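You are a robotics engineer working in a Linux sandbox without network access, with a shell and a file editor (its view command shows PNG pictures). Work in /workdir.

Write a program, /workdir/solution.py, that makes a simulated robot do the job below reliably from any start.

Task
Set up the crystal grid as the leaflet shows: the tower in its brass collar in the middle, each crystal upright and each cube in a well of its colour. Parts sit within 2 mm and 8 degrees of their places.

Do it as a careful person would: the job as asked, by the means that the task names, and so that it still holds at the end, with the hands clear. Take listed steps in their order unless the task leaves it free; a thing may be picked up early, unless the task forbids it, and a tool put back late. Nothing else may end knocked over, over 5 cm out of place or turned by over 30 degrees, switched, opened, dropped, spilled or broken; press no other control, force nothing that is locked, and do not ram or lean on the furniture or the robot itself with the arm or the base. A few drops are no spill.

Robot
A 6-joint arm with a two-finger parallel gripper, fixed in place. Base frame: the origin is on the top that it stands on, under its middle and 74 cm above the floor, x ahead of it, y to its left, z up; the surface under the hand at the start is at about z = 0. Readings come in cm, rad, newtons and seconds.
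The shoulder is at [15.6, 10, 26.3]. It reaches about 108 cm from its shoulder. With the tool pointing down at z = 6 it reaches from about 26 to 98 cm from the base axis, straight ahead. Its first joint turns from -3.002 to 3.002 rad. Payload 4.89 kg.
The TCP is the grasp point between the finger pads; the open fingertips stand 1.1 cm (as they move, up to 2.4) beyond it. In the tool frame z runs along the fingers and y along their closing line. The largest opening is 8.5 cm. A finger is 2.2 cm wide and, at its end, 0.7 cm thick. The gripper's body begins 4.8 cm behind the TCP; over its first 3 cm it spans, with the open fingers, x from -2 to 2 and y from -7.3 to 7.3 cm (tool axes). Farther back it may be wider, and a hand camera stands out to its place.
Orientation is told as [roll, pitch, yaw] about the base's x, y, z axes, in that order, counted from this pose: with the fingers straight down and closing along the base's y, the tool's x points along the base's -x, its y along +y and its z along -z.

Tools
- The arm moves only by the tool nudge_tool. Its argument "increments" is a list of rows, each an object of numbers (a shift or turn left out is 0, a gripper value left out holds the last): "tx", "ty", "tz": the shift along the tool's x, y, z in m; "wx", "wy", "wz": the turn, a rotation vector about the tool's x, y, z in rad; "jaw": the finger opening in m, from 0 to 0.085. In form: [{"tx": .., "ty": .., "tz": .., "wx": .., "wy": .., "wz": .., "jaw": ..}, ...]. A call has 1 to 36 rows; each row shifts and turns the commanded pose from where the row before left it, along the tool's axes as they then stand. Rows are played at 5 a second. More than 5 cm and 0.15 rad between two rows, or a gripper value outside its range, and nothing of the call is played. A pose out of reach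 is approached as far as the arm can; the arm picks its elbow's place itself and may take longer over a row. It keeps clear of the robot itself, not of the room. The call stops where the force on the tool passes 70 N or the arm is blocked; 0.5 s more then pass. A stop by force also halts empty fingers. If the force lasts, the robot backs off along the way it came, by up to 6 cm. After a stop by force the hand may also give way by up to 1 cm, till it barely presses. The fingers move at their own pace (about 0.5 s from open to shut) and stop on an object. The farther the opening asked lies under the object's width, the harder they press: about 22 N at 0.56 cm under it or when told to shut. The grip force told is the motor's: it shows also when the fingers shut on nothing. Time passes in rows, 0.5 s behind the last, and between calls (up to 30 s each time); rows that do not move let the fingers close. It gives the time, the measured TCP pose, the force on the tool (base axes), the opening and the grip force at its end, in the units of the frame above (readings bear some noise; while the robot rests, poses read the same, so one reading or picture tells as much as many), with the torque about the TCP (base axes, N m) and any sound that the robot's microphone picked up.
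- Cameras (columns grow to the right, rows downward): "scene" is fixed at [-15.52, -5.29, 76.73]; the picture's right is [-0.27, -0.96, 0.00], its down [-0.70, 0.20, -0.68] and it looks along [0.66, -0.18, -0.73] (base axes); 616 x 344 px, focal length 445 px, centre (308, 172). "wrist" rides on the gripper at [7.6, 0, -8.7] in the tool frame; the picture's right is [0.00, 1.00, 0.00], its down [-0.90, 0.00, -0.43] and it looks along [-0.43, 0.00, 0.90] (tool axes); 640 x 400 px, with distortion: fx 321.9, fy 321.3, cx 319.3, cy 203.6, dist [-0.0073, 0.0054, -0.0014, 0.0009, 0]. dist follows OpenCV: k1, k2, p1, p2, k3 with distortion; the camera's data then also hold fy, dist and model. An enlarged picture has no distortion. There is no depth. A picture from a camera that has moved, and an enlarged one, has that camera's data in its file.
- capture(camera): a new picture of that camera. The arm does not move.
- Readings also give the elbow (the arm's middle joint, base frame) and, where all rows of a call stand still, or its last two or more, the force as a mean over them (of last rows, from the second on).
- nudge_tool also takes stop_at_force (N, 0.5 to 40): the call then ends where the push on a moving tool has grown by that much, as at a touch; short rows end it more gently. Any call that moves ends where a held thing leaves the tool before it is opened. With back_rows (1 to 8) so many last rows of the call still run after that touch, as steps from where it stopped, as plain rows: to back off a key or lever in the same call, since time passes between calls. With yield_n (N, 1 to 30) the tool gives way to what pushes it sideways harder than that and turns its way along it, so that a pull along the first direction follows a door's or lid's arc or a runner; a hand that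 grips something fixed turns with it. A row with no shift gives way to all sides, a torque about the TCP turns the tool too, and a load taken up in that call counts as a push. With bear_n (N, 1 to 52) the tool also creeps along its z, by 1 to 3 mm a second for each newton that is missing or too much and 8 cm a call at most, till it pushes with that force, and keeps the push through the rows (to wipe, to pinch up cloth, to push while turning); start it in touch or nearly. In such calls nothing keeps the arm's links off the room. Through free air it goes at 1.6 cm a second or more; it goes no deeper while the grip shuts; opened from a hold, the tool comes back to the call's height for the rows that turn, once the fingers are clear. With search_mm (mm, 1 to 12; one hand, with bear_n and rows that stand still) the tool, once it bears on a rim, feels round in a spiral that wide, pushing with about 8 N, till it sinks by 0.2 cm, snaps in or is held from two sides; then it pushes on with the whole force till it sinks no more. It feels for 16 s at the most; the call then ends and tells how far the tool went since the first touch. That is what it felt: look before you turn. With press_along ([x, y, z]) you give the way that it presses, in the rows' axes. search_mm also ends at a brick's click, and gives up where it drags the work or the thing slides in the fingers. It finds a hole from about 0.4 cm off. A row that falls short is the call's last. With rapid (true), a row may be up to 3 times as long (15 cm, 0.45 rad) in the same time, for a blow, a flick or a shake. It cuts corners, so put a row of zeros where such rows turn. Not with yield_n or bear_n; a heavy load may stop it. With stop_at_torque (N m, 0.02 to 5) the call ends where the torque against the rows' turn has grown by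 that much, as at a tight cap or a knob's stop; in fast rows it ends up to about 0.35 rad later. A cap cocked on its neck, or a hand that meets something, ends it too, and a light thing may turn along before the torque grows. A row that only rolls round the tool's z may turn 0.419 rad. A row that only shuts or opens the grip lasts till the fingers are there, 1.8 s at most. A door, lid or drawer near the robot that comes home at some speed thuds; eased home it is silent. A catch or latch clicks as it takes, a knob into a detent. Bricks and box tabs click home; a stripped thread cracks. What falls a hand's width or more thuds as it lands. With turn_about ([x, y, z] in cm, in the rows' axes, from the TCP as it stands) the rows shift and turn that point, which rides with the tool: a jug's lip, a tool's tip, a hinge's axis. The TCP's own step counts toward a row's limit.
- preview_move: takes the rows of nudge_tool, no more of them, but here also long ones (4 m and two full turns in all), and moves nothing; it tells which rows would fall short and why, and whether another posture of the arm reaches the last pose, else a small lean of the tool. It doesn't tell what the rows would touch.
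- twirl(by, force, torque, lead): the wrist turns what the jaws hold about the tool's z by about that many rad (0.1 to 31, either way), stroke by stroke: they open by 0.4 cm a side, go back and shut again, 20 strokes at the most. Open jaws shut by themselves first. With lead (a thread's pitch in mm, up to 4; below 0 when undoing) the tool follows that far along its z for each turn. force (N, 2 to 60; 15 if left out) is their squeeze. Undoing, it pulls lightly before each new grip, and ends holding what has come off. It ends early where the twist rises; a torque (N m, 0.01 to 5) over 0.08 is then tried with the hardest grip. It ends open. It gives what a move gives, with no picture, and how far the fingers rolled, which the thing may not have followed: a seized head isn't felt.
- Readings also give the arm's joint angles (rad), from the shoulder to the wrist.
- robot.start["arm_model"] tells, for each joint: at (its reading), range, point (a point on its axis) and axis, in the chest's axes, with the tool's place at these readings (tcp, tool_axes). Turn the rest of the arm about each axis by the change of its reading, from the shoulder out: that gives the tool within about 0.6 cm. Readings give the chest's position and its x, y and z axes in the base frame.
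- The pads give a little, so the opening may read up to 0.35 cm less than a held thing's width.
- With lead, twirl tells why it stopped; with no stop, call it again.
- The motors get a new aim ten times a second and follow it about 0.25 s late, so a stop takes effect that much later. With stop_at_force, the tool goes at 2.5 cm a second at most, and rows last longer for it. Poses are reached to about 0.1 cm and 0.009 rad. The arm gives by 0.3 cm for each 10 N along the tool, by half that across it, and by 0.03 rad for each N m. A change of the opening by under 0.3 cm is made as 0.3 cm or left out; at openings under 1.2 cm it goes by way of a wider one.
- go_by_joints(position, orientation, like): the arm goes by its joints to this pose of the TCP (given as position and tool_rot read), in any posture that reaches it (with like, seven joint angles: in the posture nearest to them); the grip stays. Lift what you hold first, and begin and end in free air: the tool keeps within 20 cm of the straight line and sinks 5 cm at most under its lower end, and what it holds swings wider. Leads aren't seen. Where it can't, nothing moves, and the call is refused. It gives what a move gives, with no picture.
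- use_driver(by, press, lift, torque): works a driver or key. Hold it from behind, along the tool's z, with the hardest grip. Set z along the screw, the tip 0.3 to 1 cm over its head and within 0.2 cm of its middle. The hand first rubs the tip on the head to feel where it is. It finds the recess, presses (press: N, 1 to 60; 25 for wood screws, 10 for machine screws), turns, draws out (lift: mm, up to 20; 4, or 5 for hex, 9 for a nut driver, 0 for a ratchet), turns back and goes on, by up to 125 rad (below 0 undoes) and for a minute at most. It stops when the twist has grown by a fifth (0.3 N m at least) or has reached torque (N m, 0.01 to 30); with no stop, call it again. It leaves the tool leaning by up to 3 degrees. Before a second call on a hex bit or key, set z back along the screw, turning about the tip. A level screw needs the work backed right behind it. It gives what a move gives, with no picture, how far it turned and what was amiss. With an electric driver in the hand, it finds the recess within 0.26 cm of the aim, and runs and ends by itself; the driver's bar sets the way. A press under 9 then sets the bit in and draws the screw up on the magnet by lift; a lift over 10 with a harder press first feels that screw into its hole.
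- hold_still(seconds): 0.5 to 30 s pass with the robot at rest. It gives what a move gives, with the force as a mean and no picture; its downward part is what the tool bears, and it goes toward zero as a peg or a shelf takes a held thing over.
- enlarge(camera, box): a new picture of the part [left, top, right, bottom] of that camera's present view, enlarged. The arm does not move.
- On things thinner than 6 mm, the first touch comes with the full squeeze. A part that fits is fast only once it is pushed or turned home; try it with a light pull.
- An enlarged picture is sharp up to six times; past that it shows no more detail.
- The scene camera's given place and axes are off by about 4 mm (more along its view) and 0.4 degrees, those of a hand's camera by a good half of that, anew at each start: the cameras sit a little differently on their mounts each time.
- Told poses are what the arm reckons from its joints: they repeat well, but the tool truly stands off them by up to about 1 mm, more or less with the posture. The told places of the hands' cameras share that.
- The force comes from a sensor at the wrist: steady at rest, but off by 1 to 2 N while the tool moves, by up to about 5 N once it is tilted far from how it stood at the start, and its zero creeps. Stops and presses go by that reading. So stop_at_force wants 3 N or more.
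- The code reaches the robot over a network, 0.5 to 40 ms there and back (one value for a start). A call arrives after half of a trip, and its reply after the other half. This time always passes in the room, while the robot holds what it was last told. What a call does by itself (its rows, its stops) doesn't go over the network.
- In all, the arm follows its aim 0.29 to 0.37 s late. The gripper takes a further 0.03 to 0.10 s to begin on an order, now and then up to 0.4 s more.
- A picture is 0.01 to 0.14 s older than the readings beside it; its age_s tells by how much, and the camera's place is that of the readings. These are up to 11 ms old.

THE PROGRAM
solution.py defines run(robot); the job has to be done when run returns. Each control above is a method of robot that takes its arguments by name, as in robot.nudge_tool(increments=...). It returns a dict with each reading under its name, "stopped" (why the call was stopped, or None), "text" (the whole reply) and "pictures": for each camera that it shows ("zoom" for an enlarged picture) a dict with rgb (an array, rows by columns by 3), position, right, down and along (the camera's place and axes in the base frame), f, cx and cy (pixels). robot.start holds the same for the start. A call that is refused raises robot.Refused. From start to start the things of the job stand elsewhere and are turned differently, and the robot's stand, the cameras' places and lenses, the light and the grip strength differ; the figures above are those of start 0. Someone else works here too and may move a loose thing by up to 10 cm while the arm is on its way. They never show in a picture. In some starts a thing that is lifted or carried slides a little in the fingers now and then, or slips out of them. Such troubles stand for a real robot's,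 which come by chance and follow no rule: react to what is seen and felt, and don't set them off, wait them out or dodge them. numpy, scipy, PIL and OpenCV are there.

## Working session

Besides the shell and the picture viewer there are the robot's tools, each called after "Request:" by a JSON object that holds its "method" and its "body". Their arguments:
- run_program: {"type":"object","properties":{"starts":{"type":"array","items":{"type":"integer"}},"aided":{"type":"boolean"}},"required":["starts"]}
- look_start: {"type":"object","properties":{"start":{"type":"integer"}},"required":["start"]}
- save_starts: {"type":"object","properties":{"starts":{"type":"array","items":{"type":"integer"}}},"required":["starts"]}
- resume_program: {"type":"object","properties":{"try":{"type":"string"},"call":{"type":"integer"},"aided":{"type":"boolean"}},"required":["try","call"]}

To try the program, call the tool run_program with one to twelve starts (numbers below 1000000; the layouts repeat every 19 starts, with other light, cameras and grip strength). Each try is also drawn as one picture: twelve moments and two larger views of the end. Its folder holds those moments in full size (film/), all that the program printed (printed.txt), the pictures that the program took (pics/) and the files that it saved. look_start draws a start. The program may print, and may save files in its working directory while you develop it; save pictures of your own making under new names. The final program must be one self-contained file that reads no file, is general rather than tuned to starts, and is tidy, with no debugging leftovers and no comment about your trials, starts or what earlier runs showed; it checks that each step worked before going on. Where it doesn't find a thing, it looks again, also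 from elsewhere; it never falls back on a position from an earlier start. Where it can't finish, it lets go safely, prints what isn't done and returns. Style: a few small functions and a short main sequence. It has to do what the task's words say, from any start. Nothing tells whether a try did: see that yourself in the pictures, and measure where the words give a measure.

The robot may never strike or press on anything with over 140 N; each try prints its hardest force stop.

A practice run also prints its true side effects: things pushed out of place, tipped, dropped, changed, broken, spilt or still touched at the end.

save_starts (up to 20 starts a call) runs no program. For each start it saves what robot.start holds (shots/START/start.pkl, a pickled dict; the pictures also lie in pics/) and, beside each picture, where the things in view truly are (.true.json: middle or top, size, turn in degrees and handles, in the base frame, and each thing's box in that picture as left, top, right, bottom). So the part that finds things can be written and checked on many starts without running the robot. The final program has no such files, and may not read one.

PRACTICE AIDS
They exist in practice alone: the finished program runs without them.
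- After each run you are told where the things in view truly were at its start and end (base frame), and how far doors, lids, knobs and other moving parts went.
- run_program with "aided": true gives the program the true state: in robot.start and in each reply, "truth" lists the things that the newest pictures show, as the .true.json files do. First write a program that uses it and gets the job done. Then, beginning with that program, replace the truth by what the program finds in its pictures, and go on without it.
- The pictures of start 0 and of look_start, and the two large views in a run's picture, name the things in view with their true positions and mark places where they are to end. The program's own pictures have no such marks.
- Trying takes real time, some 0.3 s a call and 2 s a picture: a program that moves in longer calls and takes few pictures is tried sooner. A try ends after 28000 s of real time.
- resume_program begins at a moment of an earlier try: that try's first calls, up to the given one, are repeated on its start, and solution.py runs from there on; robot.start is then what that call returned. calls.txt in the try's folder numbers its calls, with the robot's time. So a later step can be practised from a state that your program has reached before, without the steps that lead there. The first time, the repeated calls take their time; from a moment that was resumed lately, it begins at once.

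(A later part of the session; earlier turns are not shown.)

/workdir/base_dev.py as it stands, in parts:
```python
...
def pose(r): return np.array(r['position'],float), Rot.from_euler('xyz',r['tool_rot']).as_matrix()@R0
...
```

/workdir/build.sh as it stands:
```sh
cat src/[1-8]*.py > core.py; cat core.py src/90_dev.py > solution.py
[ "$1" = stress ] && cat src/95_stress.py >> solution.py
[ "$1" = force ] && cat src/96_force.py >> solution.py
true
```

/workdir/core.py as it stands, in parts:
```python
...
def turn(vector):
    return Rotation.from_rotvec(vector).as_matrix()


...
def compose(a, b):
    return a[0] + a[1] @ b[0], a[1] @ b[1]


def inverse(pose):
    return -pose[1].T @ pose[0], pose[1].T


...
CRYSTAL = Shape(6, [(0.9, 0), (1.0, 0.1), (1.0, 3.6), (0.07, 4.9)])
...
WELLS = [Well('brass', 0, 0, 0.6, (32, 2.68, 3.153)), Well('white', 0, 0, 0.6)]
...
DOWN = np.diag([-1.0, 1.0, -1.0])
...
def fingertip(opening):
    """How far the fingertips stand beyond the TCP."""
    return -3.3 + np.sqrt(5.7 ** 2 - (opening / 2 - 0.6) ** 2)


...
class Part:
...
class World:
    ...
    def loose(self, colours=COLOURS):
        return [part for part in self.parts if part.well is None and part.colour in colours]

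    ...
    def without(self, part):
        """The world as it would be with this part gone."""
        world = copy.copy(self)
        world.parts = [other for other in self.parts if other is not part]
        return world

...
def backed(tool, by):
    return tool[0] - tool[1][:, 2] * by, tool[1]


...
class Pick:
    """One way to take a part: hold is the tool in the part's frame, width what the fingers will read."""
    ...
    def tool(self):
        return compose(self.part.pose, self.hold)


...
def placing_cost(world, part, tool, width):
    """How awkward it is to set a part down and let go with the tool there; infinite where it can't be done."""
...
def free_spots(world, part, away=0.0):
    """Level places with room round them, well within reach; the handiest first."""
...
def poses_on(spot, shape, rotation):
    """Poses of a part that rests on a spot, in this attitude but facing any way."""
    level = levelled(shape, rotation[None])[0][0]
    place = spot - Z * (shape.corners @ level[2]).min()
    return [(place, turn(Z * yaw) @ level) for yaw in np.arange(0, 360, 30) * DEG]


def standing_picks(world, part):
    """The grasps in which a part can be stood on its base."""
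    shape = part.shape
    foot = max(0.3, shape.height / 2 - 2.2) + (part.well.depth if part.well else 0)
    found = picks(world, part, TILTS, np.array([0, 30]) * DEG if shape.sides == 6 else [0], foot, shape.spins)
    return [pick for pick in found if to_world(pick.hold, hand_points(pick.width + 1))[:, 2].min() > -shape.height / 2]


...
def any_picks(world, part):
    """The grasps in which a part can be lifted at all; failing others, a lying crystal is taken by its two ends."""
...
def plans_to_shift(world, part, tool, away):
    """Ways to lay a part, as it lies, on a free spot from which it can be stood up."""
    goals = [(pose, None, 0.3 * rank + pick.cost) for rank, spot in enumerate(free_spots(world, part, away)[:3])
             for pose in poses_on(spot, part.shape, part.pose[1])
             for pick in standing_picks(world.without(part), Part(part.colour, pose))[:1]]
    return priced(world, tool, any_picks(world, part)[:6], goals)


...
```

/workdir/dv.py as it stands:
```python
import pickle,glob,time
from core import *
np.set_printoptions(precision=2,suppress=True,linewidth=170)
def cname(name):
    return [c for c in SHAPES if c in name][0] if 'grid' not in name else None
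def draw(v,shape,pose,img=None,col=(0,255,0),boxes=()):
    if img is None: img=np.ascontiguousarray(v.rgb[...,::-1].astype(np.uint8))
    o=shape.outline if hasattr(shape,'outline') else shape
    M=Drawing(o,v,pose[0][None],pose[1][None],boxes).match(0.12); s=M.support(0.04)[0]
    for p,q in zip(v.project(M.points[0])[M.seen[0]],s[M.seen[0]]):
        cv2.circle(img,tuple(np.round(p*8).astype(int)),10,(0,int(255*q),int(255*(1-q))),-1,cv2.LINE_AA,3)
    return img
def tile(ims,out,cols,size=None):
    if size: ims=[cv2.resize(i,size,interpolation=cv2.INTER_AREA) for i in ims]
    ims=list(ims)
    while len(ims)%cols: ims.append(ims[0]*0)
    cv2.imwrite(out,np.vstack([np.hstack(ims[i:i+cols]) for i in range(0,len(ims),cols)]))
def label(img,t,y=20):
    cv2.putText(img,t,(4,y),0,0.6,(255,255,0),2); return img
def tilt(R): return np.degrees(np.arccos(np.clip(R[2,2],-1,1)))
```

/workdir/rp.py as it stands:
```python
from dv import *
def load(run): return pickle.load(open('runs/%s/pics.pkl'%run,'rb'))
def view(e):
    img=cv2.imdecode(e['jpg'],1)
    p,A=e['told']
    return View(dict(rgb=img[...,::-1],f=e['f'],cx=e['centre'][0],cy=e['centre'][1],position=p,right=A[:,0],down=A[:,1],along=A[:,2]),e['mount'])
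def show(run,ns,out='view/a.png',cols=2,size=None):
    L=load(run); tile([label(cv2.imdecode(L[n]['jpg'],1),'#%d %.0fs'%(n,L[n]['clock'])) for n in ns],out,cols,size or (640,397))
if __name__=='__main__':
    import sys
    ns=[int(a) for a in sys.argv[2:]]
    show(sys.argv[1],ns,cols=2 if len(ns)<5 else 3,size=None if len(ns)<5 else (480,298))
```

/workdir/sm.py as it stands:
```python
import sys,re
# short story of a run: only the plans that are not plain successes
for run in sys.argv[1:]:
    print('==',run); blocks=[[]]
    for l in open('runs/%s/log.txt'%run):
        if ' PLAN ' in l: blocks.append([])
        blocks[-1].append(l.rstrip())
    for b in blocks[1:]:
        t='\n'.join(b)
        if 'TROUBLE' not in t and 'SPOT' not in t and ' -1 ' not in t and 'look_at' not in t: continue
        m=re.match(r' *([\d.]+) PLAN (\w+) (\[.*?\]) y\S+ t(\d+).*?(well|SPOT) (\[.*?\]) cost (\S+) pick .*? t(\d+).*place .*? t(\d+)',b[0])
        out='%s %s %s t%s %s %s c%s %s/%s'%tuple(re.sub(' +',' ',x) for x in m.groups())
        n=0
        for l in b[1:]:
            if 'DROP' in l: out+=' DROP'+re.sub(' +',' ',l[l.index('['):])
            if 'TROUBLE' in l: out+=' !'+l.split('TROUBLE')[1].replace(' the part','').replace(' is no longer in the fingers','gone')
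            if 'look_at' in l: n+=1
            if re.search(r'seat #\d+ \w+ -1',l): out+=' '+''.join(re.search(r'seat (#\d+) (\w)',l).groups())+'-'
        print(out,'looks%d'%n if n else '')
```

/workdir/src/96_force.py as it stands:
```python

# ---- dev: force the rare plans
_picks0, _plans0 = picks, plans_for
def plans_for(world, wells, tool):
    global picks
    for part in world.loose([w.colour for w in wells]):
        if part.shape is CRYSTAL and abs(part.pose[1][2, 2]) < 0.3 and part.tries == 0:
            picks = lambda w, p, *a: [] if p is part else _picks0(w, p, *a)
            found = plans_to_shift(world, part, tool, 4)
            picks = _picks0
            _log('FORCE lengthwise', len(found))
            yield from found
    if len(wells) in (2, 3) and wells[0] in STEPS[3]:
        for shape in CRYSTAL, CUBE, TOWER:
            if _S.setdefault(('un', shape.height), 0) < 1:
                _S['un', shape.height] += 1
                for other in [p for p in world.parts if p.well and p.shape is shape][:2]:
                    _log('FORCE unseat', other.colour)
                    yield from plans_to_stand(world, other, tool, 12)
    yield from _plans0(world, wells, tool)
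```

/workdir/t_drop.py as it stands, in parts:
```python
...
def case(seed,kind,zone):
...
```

Request:
{"method": "run_program", "body": {"starts": [58,62,65,67], "aided": true}}

```text
start 58: the program ran to its end; ended at 525 s after 546 calls; force stops 0; side effects: none; picture: runs/024_start58/film.png
truly, at the start (base frame, cm): brass collar middle [19.5, -37.0, 1.7], turned -180.0 degrees; white quartz tower middle [77.5, -37.0, 5.1], turned -180.0 degrees; purple crystal point middle [33.1, -36.8, 3.4], turned 123.0 degrees; pink crystal point middle [23.0, -30.5, 3.4], turned -163.0 degrees; purple crystal point middle [85.7, -32.9, 2.5], turned -170.0 degrees; pink crystal point middle [64.6, -38.2, 3.4], turned 69.0 degrees; purple crystal point middle [64.6, -24.7, 3.4], turned 38.0 degrees; pink crystal point middle [8.9, -37.5, 1.0], turned -82.0 degrees; orange stone cube middle [85.8, -23.9, 1.1], turned -83.0 degrees; yellow stone cube middle [72.0, -37.9, 2.0], turned -179.0 degrees; green stone cube middle [79.0, -24.2, 2.0], turned -167.0 degrees; blue stone cube middle [24.7, -37.7, 2.0], turned 67.0 degrees; crystal grid plate middle [48.5, -34.0, 1.8], turned -180.0 degrees; crystal grid board middle [48.5, -34.0, 0.5], turned -180.0 degrees
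truly, at the end (base frame, cm): brass collar middle [48.6, -34.0, 2.9], turned -120.0 degrees; white quartz tower middle [48.6, -34.0, 6.3], turned 180.0 degrees; purple crystal point middle [51.5, -39.2, 4.3], turned 120.0 degrees; pink crystal point middle [45.5, -39.2, 4.3], turned -119.0 degrees; purple crystal point middle [42.6, -34.0, 4.3], turned -179.0 degrees; pink crystal point middle [45.5, -28.8, 4.3], turned 62.0 degrees; purple crystal point middle [51.5, -28.8, 4.3], turned 0.0 degrees; pink crystal point middle [54.6, -34.0, 4.3], turned -120.0 degrees; red stone cube middle [40.0, -38.9, 3.1], turned 29.0 degrees; orange stone cube middle [48.6, -43.9, 3.1], turned -90.0 degrees; yellow stone cube middle [57.1, -38.9, 3.1], turned 151.0 degrees; green stone cube middle [57.1, -29.1, 3.1], turned -150.0 degrees; teal stone cube middle [48.5, -24.1, 3.1], turned -1.0 degrees; blue stone cube middle [39.9, -29.1, 3.1], turned 60.0 degrees; crystal grid plate middle [48.5, -34.0, 1.8], turned -180.0 degrees; crystal grid board middle [48.5, -34.0, 0.5], turned -180.0 degrees
All parts sit in their wells.
sim 525 real 936 cpu 50 pics 222 troubles 0 spots 5

start 62: the program ran to its end; ended at 552 s after 585 calls; force stops 0; side effects: none; picture: runs/024_start62/film.png
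truly, at the start (base frame, cm): brass collar middle [19.5, -37.0, 1.7], turned 180.0 degrees; white quartz tower middle [73.1, -37.3, 5.1], turned 154.0 degrees; purple crystal point middle [31.4, -35.3, 3.4], turned -15.0 degrees; pink crystal point middle [18.2, -26.5, 3.4], turned 89.0 degrees; purple crystal point middle [81.5, -17.9, 1.0], turned 0.0 degrees; pink crystal point middle [65.0, -34.8, 3.4], turned 179.0 degrees; purple crystal point middle [72.5, -29.0, 3.4], turned 123.0 degrees; pink crystal point middle [9.5, -30.5, 1.0], turned 113.0 degrees; red stone cube middle [25.9, -37.4, 2.0], turned -143.0 degrees; orange stone cube middle [64.6, -21.7, 2.0], turned -164.0 degrees; yellow stone cube middle [78.3, -37.6, 2.0], turned -112.0 degrees; green stone cube middle [82.8, -35.4, 2.0], turned 39.0 degrees; teal stone cube middle [30.7, -20.1, 1.7], turned 137.0 degrees; blue stone cube middle [20.4, -21.5, 2.0], turned 71.0 degrees; crystal grid plate middle [48.5, -34.0, 1.8], turned 180.0 degrees; crystal grid board middle [48.5, -34.0, 0.5], turned 180.0 degrees
truly, at the end (base frame, cm): brass collar middle [48.5, -34.1, 2.9], turned -121.0 degrees; white quartz tower middle [48.5, -34.1, 6.3], turned 119.0 degrees; purple crystal point middle [42.5, -34.0, 4.3], turned -1.0 degrees; pink crystal point middle [45.5, -28.8, 4.3], turned -179.0 degrees; purple crystal point middle [51.5, -39.2, 4.3], turned 1.0 degrees; pink crystal point middle [54.5, -34.0, 4.3], turned 122.0 degrees; purple crystal point middle [51.5, -28.8, 4.3], turned 119.0 degrees; pink crystal point middle [45.5, -39.2, 4.3], turned 60.0 degrees; red stone cube middle [40.0, -39.0, 3.1], turned -150.0 degrees; orange stone cube middle [48.5, -43.9, 3.1], turned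 -180.0 degrees; yellow stone cube middle [57.1, -38.9, 3.1], turned -120.0 degrees; green stone cube middle [57.1, -29.0, 3.1], turned 30.0 degrees; teal stone cube middle [48.5, -24.1, 3.1], turned -90.0 degrees; blue stone cube middle [39.9, -29.1, 3.1], turned 59.0 degrees; crystal grid plate middle [48.5, -34.0, 1.8], turned -180.0 degrees; crystal grid board middle [48.5, -34.0, 0.5], turned 180.0 degrees
All parts sit in their wells.
sim 552 real 1020 cpu 60 pics 235 troubles 0 spots 7

start 65: the program ran to its end; ended at 537 s after 568 calls; force stops 0; side effects: none; picture: runs/024_start65/film.png
truly, at the start (base frame, cm): brass collar middle [18.5, -43.1, 1.7], turned 134.0 degrees; white quartz tower middle [72.5, -42.0, 5.1], turned -180.0 degrees; purple crystal point middle [25.4, -31.4, 3.4], turned 95.0 degrees; pink crystal point middle [18.0, -35.5, 3.4], turned -163.0 degrees; purple crystal point middle [70.3, -33.1, 3.4], turned 160.0 degrees; pink crystal point middle [63.2, -41.8, 3.4], turned -9.0 degrees; purple crystal point middle [72.4, -22.9, 1.0], turned -172.0 degrees; pink crystal point middle [9.0, -39.4, 3.4], turned -177.0 degrees; red stone cube middle [9.6, -34.0, 2.0], turned 26.0 degrees; orange stone cube middle [60.4, -26.8, 2.0], turned 85.0 degrees; yellow stone cube middle [78.8, -37.9, 2.0], turned 25.0 degrees; green stone cube middle [77.3, -30.3, 2.0], turned 23.0 degrees; teal stone cube middle [22.7, -26.6, 2.0], turned -116.0 degrees; blue stone cube middle [14.6, -26.1, 2.0], turned -169.0 degrees; crystal grid leaflet middle [43.5, -63.0, 13.3], turned -180.0 degrees; crystal grid plate middle [43.5, -39.0, 1.8], turned -180.0 degrees
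truly, at the end (base frame, cm): brass collar middle [43.5, -39.0, 2.9], turned 180.0 degrees; white quartz tower middle [43.5, -39.1, 6.3], turned 180.0 degrees; purple crystal point middle [46.5, -33.8, 4.3], turned 119.0 degrees; pink crystal point middle [40.5, -44.2, 4.3], turned -120.0 degrees; purple crystal point middle [37.5, -39.0, 4.3], turned 119.0 degrees; pink crystal point middle [49.5, -39.0, 4.3], turned -2.0 degrees; purple crystal point middle [46.6, -44.2, 4.3], turned 60.0 degrees; pink crystal point middle [40.5, -33.8, 4.3], turned -119.0 degrees; red stone cube middle [34.9, -44.0, 3.1], turned 120.0 degrees; orange stone cube middle [43.5, -48.9, 3.1], turned 90.0 degrees; yellow stone cube middle [52.1, -43.9, 3.1], turned -29.0 degrees; green stone cube middle [52.1, -34.1, 3.1], turned 30.0 degrees; teal stone cube middle [43.5, -29.1, 3.1], turned -89.0 degrees; blue stone cube middle [35.0, -34.0, 3.1], turned -120.0 degrees; crystal grid plate middle [43.5, -39.0, 1.8], turned -180.0 degrees; crystal grid board middle [43.5, -39.0, 0.5], turned -180.0 degrees
All parts sit in their wells.
sim 534 real 970 cpu 55 pics 228 troubles 2 spots 5

start 67: the program ran to its end; ended at 553 s after 567 calls; force stops 0; side effects: none; picture: runs/024_start67/film.png
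truly, at the start (base frame, cm): brass collar middle [36.3, -21.7, 1.7], turned -106.0 degrees; white quartz tower middle [58.6, 19.4, 5.1], turned -53.0 degrees; purple crystal point middle [42.2, -17.0, 3.4], turned -133.0 degrees; purple crystal point middle [68.7, 17.0, 3.4], turned 148.0 degrees; pink crystal point middle [60.5, 13.1, 3.4], turned 140.0 degrees; purple crystal point middle [77.0, 18.9, 3.4], turned -78.0 degrees; pink crystal point middle [26.6, -20.9, 3.4], turned -80.0 degrees; red stone cube middle [22.8, -18.5, 2.0], turned -155.0 degrees; orange stone cube middle [56.3, 14.4, 2.0], turned -144.0 degrees; yellow stone cube middle [62.6, 23.1, 2.0], turned -137.0 degrees; green stone cube middle [68.7, 24.9, 2.0], turned 83.0 degrees; teal stone cube middle [33.0, -8.9, 2.0], turned -111.0 degrees; blue stone cube middle [27.7, -13.6, 2.0], turned -100.0 degrees; crystal grid plate middle [51.3, -3.9, 1.8], turned -135.0 degrees; crystal grid board middle [51.3, -3.9, 0.5], turned -135.0 degrees
truly, at the end (base frame, cm): brass collar middle [51.3, -3.9, 2.9], turned -75.0 degrees; white quartz tower middle [51.3, -3.9, 6.3], turned -75.0 degrees; purple crystal point middle [57.1, -5.4, 4.3], turned -135.0 degrees; pink crystal point middle [45.5, -2.4, 4.3], turned -15.0 degrees; purple crystal point middle [49.7, 1.9, 4.3], turned 105.0 degrees; pink crystal point middle [52.9, -9.7, 4.3], turned 105.0 degrees; purple crystal point middle [47.0, -8.1, 4.3], turned -73.0 degrees; pink crystal point middle [55.5, 0.3, 4.3], turned -15.0 degrees; red stone cube middle [48.7, -13.5, 3.1], turned 165.0 degrees; orange stone cube middle [58.2, -10.9, 3.1], turned 135.0 degrees; yellow stone cube middle [60.8, -1.3, 3.1], turned -165.0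 degrees; green stone cube middle [53.8, 5.6, 3.1], turned 75.0 degrees; teal stone cube middle [44.3, 3.1, 3.1], turned -135.0 degrees; blue stone cube middle [41.7, -6.4, 3.1], turned -75.0 degrees; crystal grid plate middle [51.3, -3.9, 1.8], turned -135.0 degrees; crystal grid board middle [51.3, -3.9, 0.5], turned -135.0 degrees
All parts sit in their wells.
sim 553 real 980 cpu 50 pics 228 troubles 1 spots 5
```

```bash
cd /workdir && python sm.py 024_start58 024_start62 024_start65 024_start67 | cut -c1-170; grep -h -A12 "FORCE length" runs/024_start62/log.txt | cut -c1-190 | head -40
```

```text
== 024_start58
170.0 pink [ 9.01 -37.51 1. ] t90 SPOT [ 18.6 -41.9 1.9] c4.9/1.2 20/20 
192.5 pink [ 18.63 -41.99 1.92] t90 SPOT [ 18.6 -33.9 3.4] c5.0/2.0 35/55 
297.3 purple [ 51.58 -39.25 4.27] t0 SPOT [ 70.6 -42. 3.4] c0.3/0.0 0/0 
318.6 teal [ 48.59 -24.17 3.11] t0 SPOT [ 48.6 -12. 1.1] c0.2/0.0 0/0 
360.1 white [ 48.63 -34.1 6.28] t0 SPOT [ 28.6 -39.9 5.1] c0.2/0.1 0/0 
423.3 teal [ 48.62 -12.15 1.11] t0 well [ 48.6 -24.1 3.1] c0.2/0.0 0/0 looks2
481.5 purple [ 70.66 -41.96 3.35] t0 well [ 51.6 -39.2 4.3] c0.1/0.0 0/0 looks3
== 024_start62
145.9 purple [ 81.45 -17.94 1.01] t90 SPOT [ 80.4 -15.8 2.4] c4.6/2.0 35/55 
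189.7 pink [ 9.46 -30.49 1.02] t90 SPOT [ 18.5 -42.1 1.9] c4.9/1.2 20/20 
210.9 pink [ 18.56 -42.2 1.93] t90 SPOT [ 18.5 -38.1 1.9] c2.1/0.0 0/0 
229.1 pink [ 18.42 -38.23 1.91] t90 SPOT [ 18.5 -42.1 3.4] c4.8/2.5 45/45 
333.2 pink [ 54.45 -33.81 4.26] t0 SPOT [ 66.4 -27.9 3.4] c0.3/0.1 0/0 
352.3 orange [ 48.45 -43.74 3.11] t0 SPOT [ 64.5 -41.9 2. ] c0.1/0.0 0/0 
393.3 white [ 48.41 -34.06 6.31] t0 SPOT [ 26.5 -34.1 5.1] c0.1/0.1 0/0 
456.2 orange [ 64.82 -41.94 2.02] t0 well [ 48.6 -43.9 3.1] c0.2/0.0 0/0 looks2
511.8 pink [ 66.43 -27.79 3.35] t0 well [ 54.5 -33.9 4.3] c0.3/0.0 0/0 looks3
== 024_start65
168.8 purple [ 72.32 -22.99 1.01] t90 SPOT [ 71.3 -16.6 2.4] c4.6/2.0 35/55 !gone looks1
185.9 purple [ 71.6 -22.85 1.01] t90 SPOT [ 71.3 -16.6 2.4] c4.5/2.0 35/55 
288.7 purple [ 46.57 -33.6 4.25] t0 SPOT [ 61.5 -30.7 3.4] c0.4/0.0 0/0 
311.1 orange [ 43.79 -48.74 3.1 ] t0 SPOT [ 61.7 -46.7 2. ] c0.2/0.0 0/0 
333.6 red [ 9.65 -34.09 2.01] t0 well [ 35.1 -43.9 3.1] c1.4/0.5 12/12 ! did not go in 
381.9 white [ 43.72 -39.14 6.29] t0 SPOT [ 53.3 -18.8 4.2] c0.3/0.1 0/0 
444.3 orange [ 61.93 -46.58 2.01] t0 well [ 43.7 -48.8 3.1] c0.2/0.0 0/0 looks2
503.0 purple [ 61.52 -30.7 3.35] t0 well [ 46.5 -33.7 4.2] c0.2/0.0 0/0 looks2
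== 024_start67
73.0 pink [ 21.53 -30.62 1.02] t90 SPOT [ 35.6 -30.7 1.9] c3.1/0.5 0/0 
200.7 pink [ 35.58 -30.65 1.91] t90 SPOT [ 35.6 -30.7 3.4] c4.8/2.0 35/55 
244.3 orange [56.25 14.5 2.01] t0 well [ 58.2 -10.8 3.1] c0.2/0.0 0/0 ! the fingers did not shut on looks1
325.6 purple [56.97 -5.36 4.27] t0 SPOT [72.4 6. 3.4] c0.4/0.3 0/0 
346.2 teal [44.21 3.24 3.12] t0 SPOT [38.5 14.6 1.1] c0.0/0.0 0/0 
392.2 white [51.35 -3.87 6.29] t0 SPOT [ 35.6 -19.4 5.1] c0.2/0.1 0/0 
457.2 teal [38.46 14.65 1.12] t0 well [44.2 3.1 3.1] c0.1/0.0 0/0 looks2
514.4 purple [72.4 5.95 3.35] t0 well [57. -5.4 4.3] c0.0/0.0 0/0 looks3
  61.5 FORCE lengthwise 0
  61.5 FORCE lengthwise 0
  61.5 PLAN pink [ 65.   -34.89   3.35] y59 t0 well [ 54.5 -33.9   4.3] cost 0.1/0.0 pick [ 65.   -34.89   4.49] y29 t0 place [ 54.46 -33.91   5.4 ] y30 t0 open 3.6
  64.5    id #34 pink [ 65.  -34.9   3.4] -> pink [ 64.97 -34.77   3.36] y-0 t0 4.9:9/0.91
  64.5   scan #33 missing 
  69.0    follow True {'stop_at_force': 6} err [-0.06 -0.01  0.02] F [-0.4 -0.1 -0.1] w 3.63
  70.2    grip #35 True [ 0.01 -0.02  0.  ] [ 0.27 -0.14 -1.04] ev 6.3 sh 0.75 w 1.99
  70.2   took pink w 1.99
  72.3    hand #36 True [-0. -0.  0.] [ 0.26  0.01 -0.58] ev 6.6 sh 0.78 w 1.99
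  72.3    plate #36 True [ 0.02 -0.04 -0.  ] 0.000 sh 0.92
  73.9    hand #37 True [ 0.    0.   -0.03] [0.19 0.14 0.3 ] ev 6.9 sh 0.79 w 1.99
  73.9    plate #37 True [-0.03 -0.01  0.01] 0.000 sh 0.90
  78.0    follow True {'stop_at_force': 7} err [0.03 0.02 0.1 ] F [-1.8 -0.3  3.7] w 1.99
  78.0   insert True
--
  81.5 FORCE lengthwise 0
  81.5 FORCE lengthwise 0
  81.5 PLAN purple [ 31.37 -35.2    3.35] y45 t0 well [ 42.4 -34.    4.3] cost 0.1/0.0 pick [ 31.37 -35.2    4.49] y15 t0 place [ 42.44 -34.02   5.41] y30 t0 open 3.6
  85.0    id #41 purple [ 31.4 -35.2   3.4] -> purple [ 31.36 -35.24   3.36] y45 t0 4.9:8/0.85
  85.0   scan #40 missing 
  89.5    follow True {'stop_at_force': 6} err [ 0.05 -0.01 -0.01] F [ 0.  -0.3 -0.5] w 3.55
  90.8    grip #42 True [ 0.02 -0.02  0.  ] [ 0.09  0.06 -1.25] ev 6.0 sh 0.70 w 1.99
  90.8   took purple w 1.99
  92.8    hand #43 True [0.   0.01 0.04] [0.43 0.13 0.12] ev 5.9 sh 0.71 w 1.99
  92.8    plate #43 True [ 0.03  0.07 -0.01] 0.000 sh 0.94
  94.4    hand #44 True [-0.   -0.01 -0.01] [ 0.26  0.06 -0.26] ev 6.3 sh 0.76 w 1.99
  94.4    plate #44 True [-0.01  0.01  0.02] 0.000 sh 0.93
  98.5    follow True {'stop_at_force': 7} err [-0.   -0.02  0.08] F [-0.4  0.1  3.5] w 1.99
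  98.5   insert True
--
 102.4 FORCE lengthwise 0
 102.4 FORCE lengthwise 0
 102.4 PLAN purple [ 72.48 -29.04   3.35] y3 t0 well [ 51.4 -28.7   4.3] cost 0.1/0.0 pick [ 72.48 -29.04   4.48] y33 t0 place [ 51.43 -28.7    5.41] y30 t0 open 3.6
 106.2    id #48 purple [ 72.5 -29.    3.3] -> purple [ 72.47 -28.98   3.35] y3 t0 4.9:9/0.92
 106.2   scan #47 missing 
 110.7    follow True {'stop_at_force': 6} err [ 0.03 -0.05 -0.07] F [ 0.8 -0.5 -0.2] w 3.55
 111.9    grip #49 True [ 0.04 -0.03  0.  ] [ 0.03 -0.13 -0.88] ev 6.5 sh 0.75 w 1.99
 111.9   took purple w 1.99
 114.4    hand #50 True [-0.01  0.    0.04] [-0.1  -0.01  1.09] ev 6.5 sh 0.73 w 1.99
 114.4    plate #50 True [ 0.02 -0.07 -0.02] 0.000 sh 0.93
```

```bash
cd /workdir && grep -h "FORCE length" runs/024_*/log.txt | awk '{print $4}' | sort | uniq -c; awk '$1>333 && $1<382' runs/024_start65/log.txt | cut -c1-200; cat > t_len.py <<'EOF'
from t_drop import *
import core
W,p,empty=case(41,'crystal','plate'); W.parts=[p]
core.picks=lambda *a:[]
print(p.pose[1][:,2], core.any_picks(W,p))
axis=p.pose[1][:,2]
R=turn(Z * np.arctan2(-axis[0], axis[1])) @ DOWN
print(R[:,1])
pk=Pick(W,p,compose(inverse(p.pose),backed((p.pose[0],R),1.3)),4.9); print(pk.cost, pk.tool()[0]-p.pose[0], fingertip(4.9))
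EOF
python t_len.py
```

```text
     24 0
      1 16
 333.6    id #120 orange [ 61.6 -46.7   2.4] -> orange [ 61.93 -46.58   2.01] y1 t0 2.2:9/0.93
 333.6   scan #119 missing 
 333.6 PLAN red [  9.65 -34.09   2.01] y26 t0 well [ 35.1 -43.9   3.1] cost 1.4/0.5 pick [  9.8  -34.38   4.46] y116 t12 top[-0.1  0.2 -1. ] place [ 35.42 -43.71   5.56] y-149 t12 top[-0.2 -0.1 -1. ] 
 338.5    id #122 red [  9.7 -34.1   2. ] -> red [  9.7  -33.96   2.  ] y26 t0 2.2:9/0.94
 338.5   scan #121 missing 
 343.3    follow True {'stop_at_force': 6} err [ 0.1   0.05 -0.08] F [ 0.9 -0.3 -1. ] w 3.8
 344.6    grip #123 True [0.05 0.03 0.01] [-0.05  0.01 -0.07] ev 6.3 sh 0.61 w 2.21
 344.6   took red w 2.21
 348.4    hand #124 True [ 0.04  0.02 -0.28] [ 0.39 -0.13 -0.21] ev 5.2 sh 0.63 w 2.21
 348.4    plate #124 True [-0.12 -0.    0.  ] 0.000 sh 0.86
 348.4   insert False
 348.4 TROUBLE the part did not go in
 351.2    hand #125 True [-0.03  0.01  0.07] [ 0.29 -0.14 -0.16] ev 6.0 sh 0.70 w 2.21
 354.9    STOP stopped in row 9: the force on the tool changed by as much a [ 26.06 -47.05   4.42] F [ 1.6 -0.1  0.2] w 2.21
 354.9    follow False {'stop_at_force': 3.5} err [0.03 0.01 0.55] F [1.2 0.  0.8] w 2.21
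 358.6    id #127 red [ 25.7 -47.2   2.2] -> red [ 25.81 -47.12   2.  ] y31 t0 2.2:8/0.94
 358.6   scan #126 missing 
 358.6 PLAN green [ 77.35 -30.24   2.01] y24 t0 well [ 52.  -33.8   3.1] cost 0.3/0.0 pick [ 77.35 -30.24   4.29] y-156 t0 place [ 52.04 -33.77   5.38] y-149 t0 open 3.8000000000000003
 364.1    id #129 green [ 77.4 -30.2   2. ] -> green [ 77.39 -30.18   2.02] y24 t0 2.2:9/0.92
 364.1   scan #128 missing 
 368.7    follow True {'stop_at_force': 6} err [-0.02 -0.05 -0.11] F [-0.2 -0.5  0.3] w 3.8
 370.0    grip #130 True [0.02 0.01 0.  ] [-0.01  0.08 -0.26] ev 6.7 sh 0.71 w 2.21
 370.0   took green w 2.21
 372.8    hand #131 True [-0.02  0.    0.06] [-0.03  0.47 -0.06] ev 7.7 sh 0.76 w 2.21
 372.8    plate #131 True [ 0.14 -0.23  0.01] 0.001 sh 0.93
 374.3    hand #132 True [ 0.   -0.   -0.01] [0.05 0.12 0.12] ev 7.8 sh 0.76 w 2.21
 374.3    plate #132 True [ 0.02 -0.01 -0.02] 0.000 sh 0.92
 378.2    follow True {'stop_at_force': 7} err [-0.    0.01  0.08] F [-0.2  0.1  0.8] w 2.21
 378.2   insert True
 381.9    seat #134 green 1 [0.03 0.02 0.01] [-0.01 -0.01  0.42] ev 8.7 sh 0.89 alt 4.2
 381.9 FORCE unseat white
 381.9 PLAN white [ 43.72 -39.14   6.29] y180 t0 SPOT [ 53.3 -18.8   4.2] cost 0.3/0.1 pick [ 43.72 -39.14   7.  ] y180 t0 place [ 53.31 -18.81   4.91] y-150 t0 open 5.295041722813605
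[-0.47 -0.88  0.  ] [<core.Pick object at 0x7fdc2c733620>, <core.Pick object at 0x7fdc46444050>, <core.Pick object at 0x7fdc46568a50>, <core.Pick object at 0x7fdc4649cf50>, <core.Pick object at 0x7fdc465857f0>, <core.Pick object at 0x7fdc463ac910>, <core.Pick object at 0x7fdc2c2e5cd0>, <core.Pick object at 0x7fdc2c36ebd0>, <core.Pick object at 0x7fdc2c2e5e00>, <core.Pick object at 0x7fdc2bfb4600>, <core.Pick object at 0x7fdc464c4dd0>, <core.Pick object at 0x7fdc2c395de0>, <core.Pick object at 0x7fdc2c7dd480>, <core.Pick object at 0x7fdc2c37cb50>, <core.Pick object at 0x7fdc4640e580>, <core.Pick object at 0x7fdc2c36ec90>]
[-0.47 -0.88  0.  ]
0.011428382163673145 [0.   0.   1.31] 2.0914283821636737
```

```bash
cd /workdir && cat > t_len.py <<'EOF'
from rp import *
import core
e=load('024_start62')[34]; W=World(e['plate'])
for c,p,w in e['parts']:
    q=Part(c,p); q.well=None if w is None else WELLS[w]; W.parts.append(q)
p0=core.picks
for part in W.loose():
    if part.shape is CRYSTAL and abs(part.pose[1][2,2])<0.3:
        core.picks=lambda w,p,*a:[] if p is part else p0(w,p,*a)
        pk=core.any_picks(W,part); print(part.pose[0],part.pose[1][:,2],[round(x.cost,1) for x in pk],len(core.plans_to_shift(W,part,e['tool'],4)))
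        for spot in free_spots(W,part,4)[:3]:
            print(spot,[len(standing_picks(W.without(part),Part(part.colour,g))) for g in poses_on(spot,part.shape,part.pose[1])],[round(placing_cost(W,part,compose(g,pk[0].hold),4.9),1) for g in poses_on(spot,part.shape,part.pose[1])] if pk else '')
EOF
python t_len.py; awk '$1>72 && $1<100' runs/024_start67/log.txt | cut -c1-200 | head -20
```

```text
[ 81.45 -17.94   1.01] [-0.01  1.    0.  ] [] 0
[ 80.35 -13.76   0.  ] [3, 3, 1, 2, 3, 3, 3, 1, 0, 0, 0, 3] 
[74.32 -9.79  0.  ] [3, 3, 1, 2, 3, 3, 3, 2, 0, 0, 2, 3] 
[80.3  -5.76  0.  ] [3, 3, 1, 1, 3, 3, 3, 1, 0, 0, 0, 2] 
[  9.46 -30.49   1.02] [-1.   -0.01  0.  ] [] 0
[ 18.46 -34.11   0.9 ] [0, 0, 1, 1, 2, 3, 1, 3, 0, 0, 0, 0] 
[ 18.51 -42.11   0.9 ] [0, 0, 1, 0, 0, 2, 3, 3, 1, 0, 0, 0] 
[40.32 -9.99  0.  ] [0, 0, 3, 3, 2, 2, 3, 3, 3, 3, 0, 0] 
  73.0    seat #34 white 1 [-0.07 -0.04 -0.  ] [ 0.02 -0.01  0.2 ] ev 9.9 sh 0.93 alt 1.6
  73.0 FORCE lengthwise 16
  73.0 PLAN pink [ 21.53 -30.62   1.02] y-155 t90 top[-0.5 -0.9  0. ] SPOT [ 35.6 -30.7   1.9] cost 3.1/0.5 pick [ 21.53 -30.62   2.87] y149 t0 place [ 35.59 -30.68   3.75] y119 t0 open 6.5
  76.9    id #36 pink [ 21.5 -30.6   1. ] -> pink [ 21.61 -30.57   1.  ] y78 t90 top[-0.5 -0.9 -0. ] 4.9:11/0.94
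  76.9   scan #35 missing 
  81.7    follow True {'stop_at_force': 6} err [ 0.01 -0.04 -0.02] F [-0.4 -0.1  0.2] w 6.51
  83.2    grip #37 True [0.   0.01 0.  ] [-0.04 -0.1   0.44] ev 9.9 sh 0.81 w 4.88
  83.2   took pink w 4.88
  85.6    hand #38 True [-0.02 -0.01  0.03] [-0.29 -0.03 -0.07] ev 8.5 sh 0.81 w 4.88
  89.9    STOP stopped in row 11: the force on the tool changed by as much  [ 35.62 -30.68   3.75] F [-0.1  0.   0.9] w 4.88
  89.9    follow False {'stop_at_force': 3.5} err [0.01 0.01 0.25] F [-0.2 -0.3  1.1] w 4.88
  93.6    id #40 pink [ 35.6 -30.7   1.9] -> pink [ 35.58 -30.65   1.91] y-15 t90 top[-0.9 -0.5 -0. ] 4.9:11/0.94
  93.6   scan #39 missing 
  93.6 PLAN purple [ 42.15 -17.08   3.35] y47 t0 well [57.  -5.4  4.3] cost 0.1/0.0 pick [ 42.15 -17.08   4.49] y137 t0 place [57.04 -5.42  5.39] y135 t0 open 3.6
  96.0    id #42 purple [ 42.2 -17.1   3.4] -> purple [ 42.23 -17.02   3.35] y47 t0 4.9:9/0.90
  96.0   scan #41 missing 
```

```bash
cd /workdir && sh build.sh stress && python -c "import solution"
```

```text
(no output)
```

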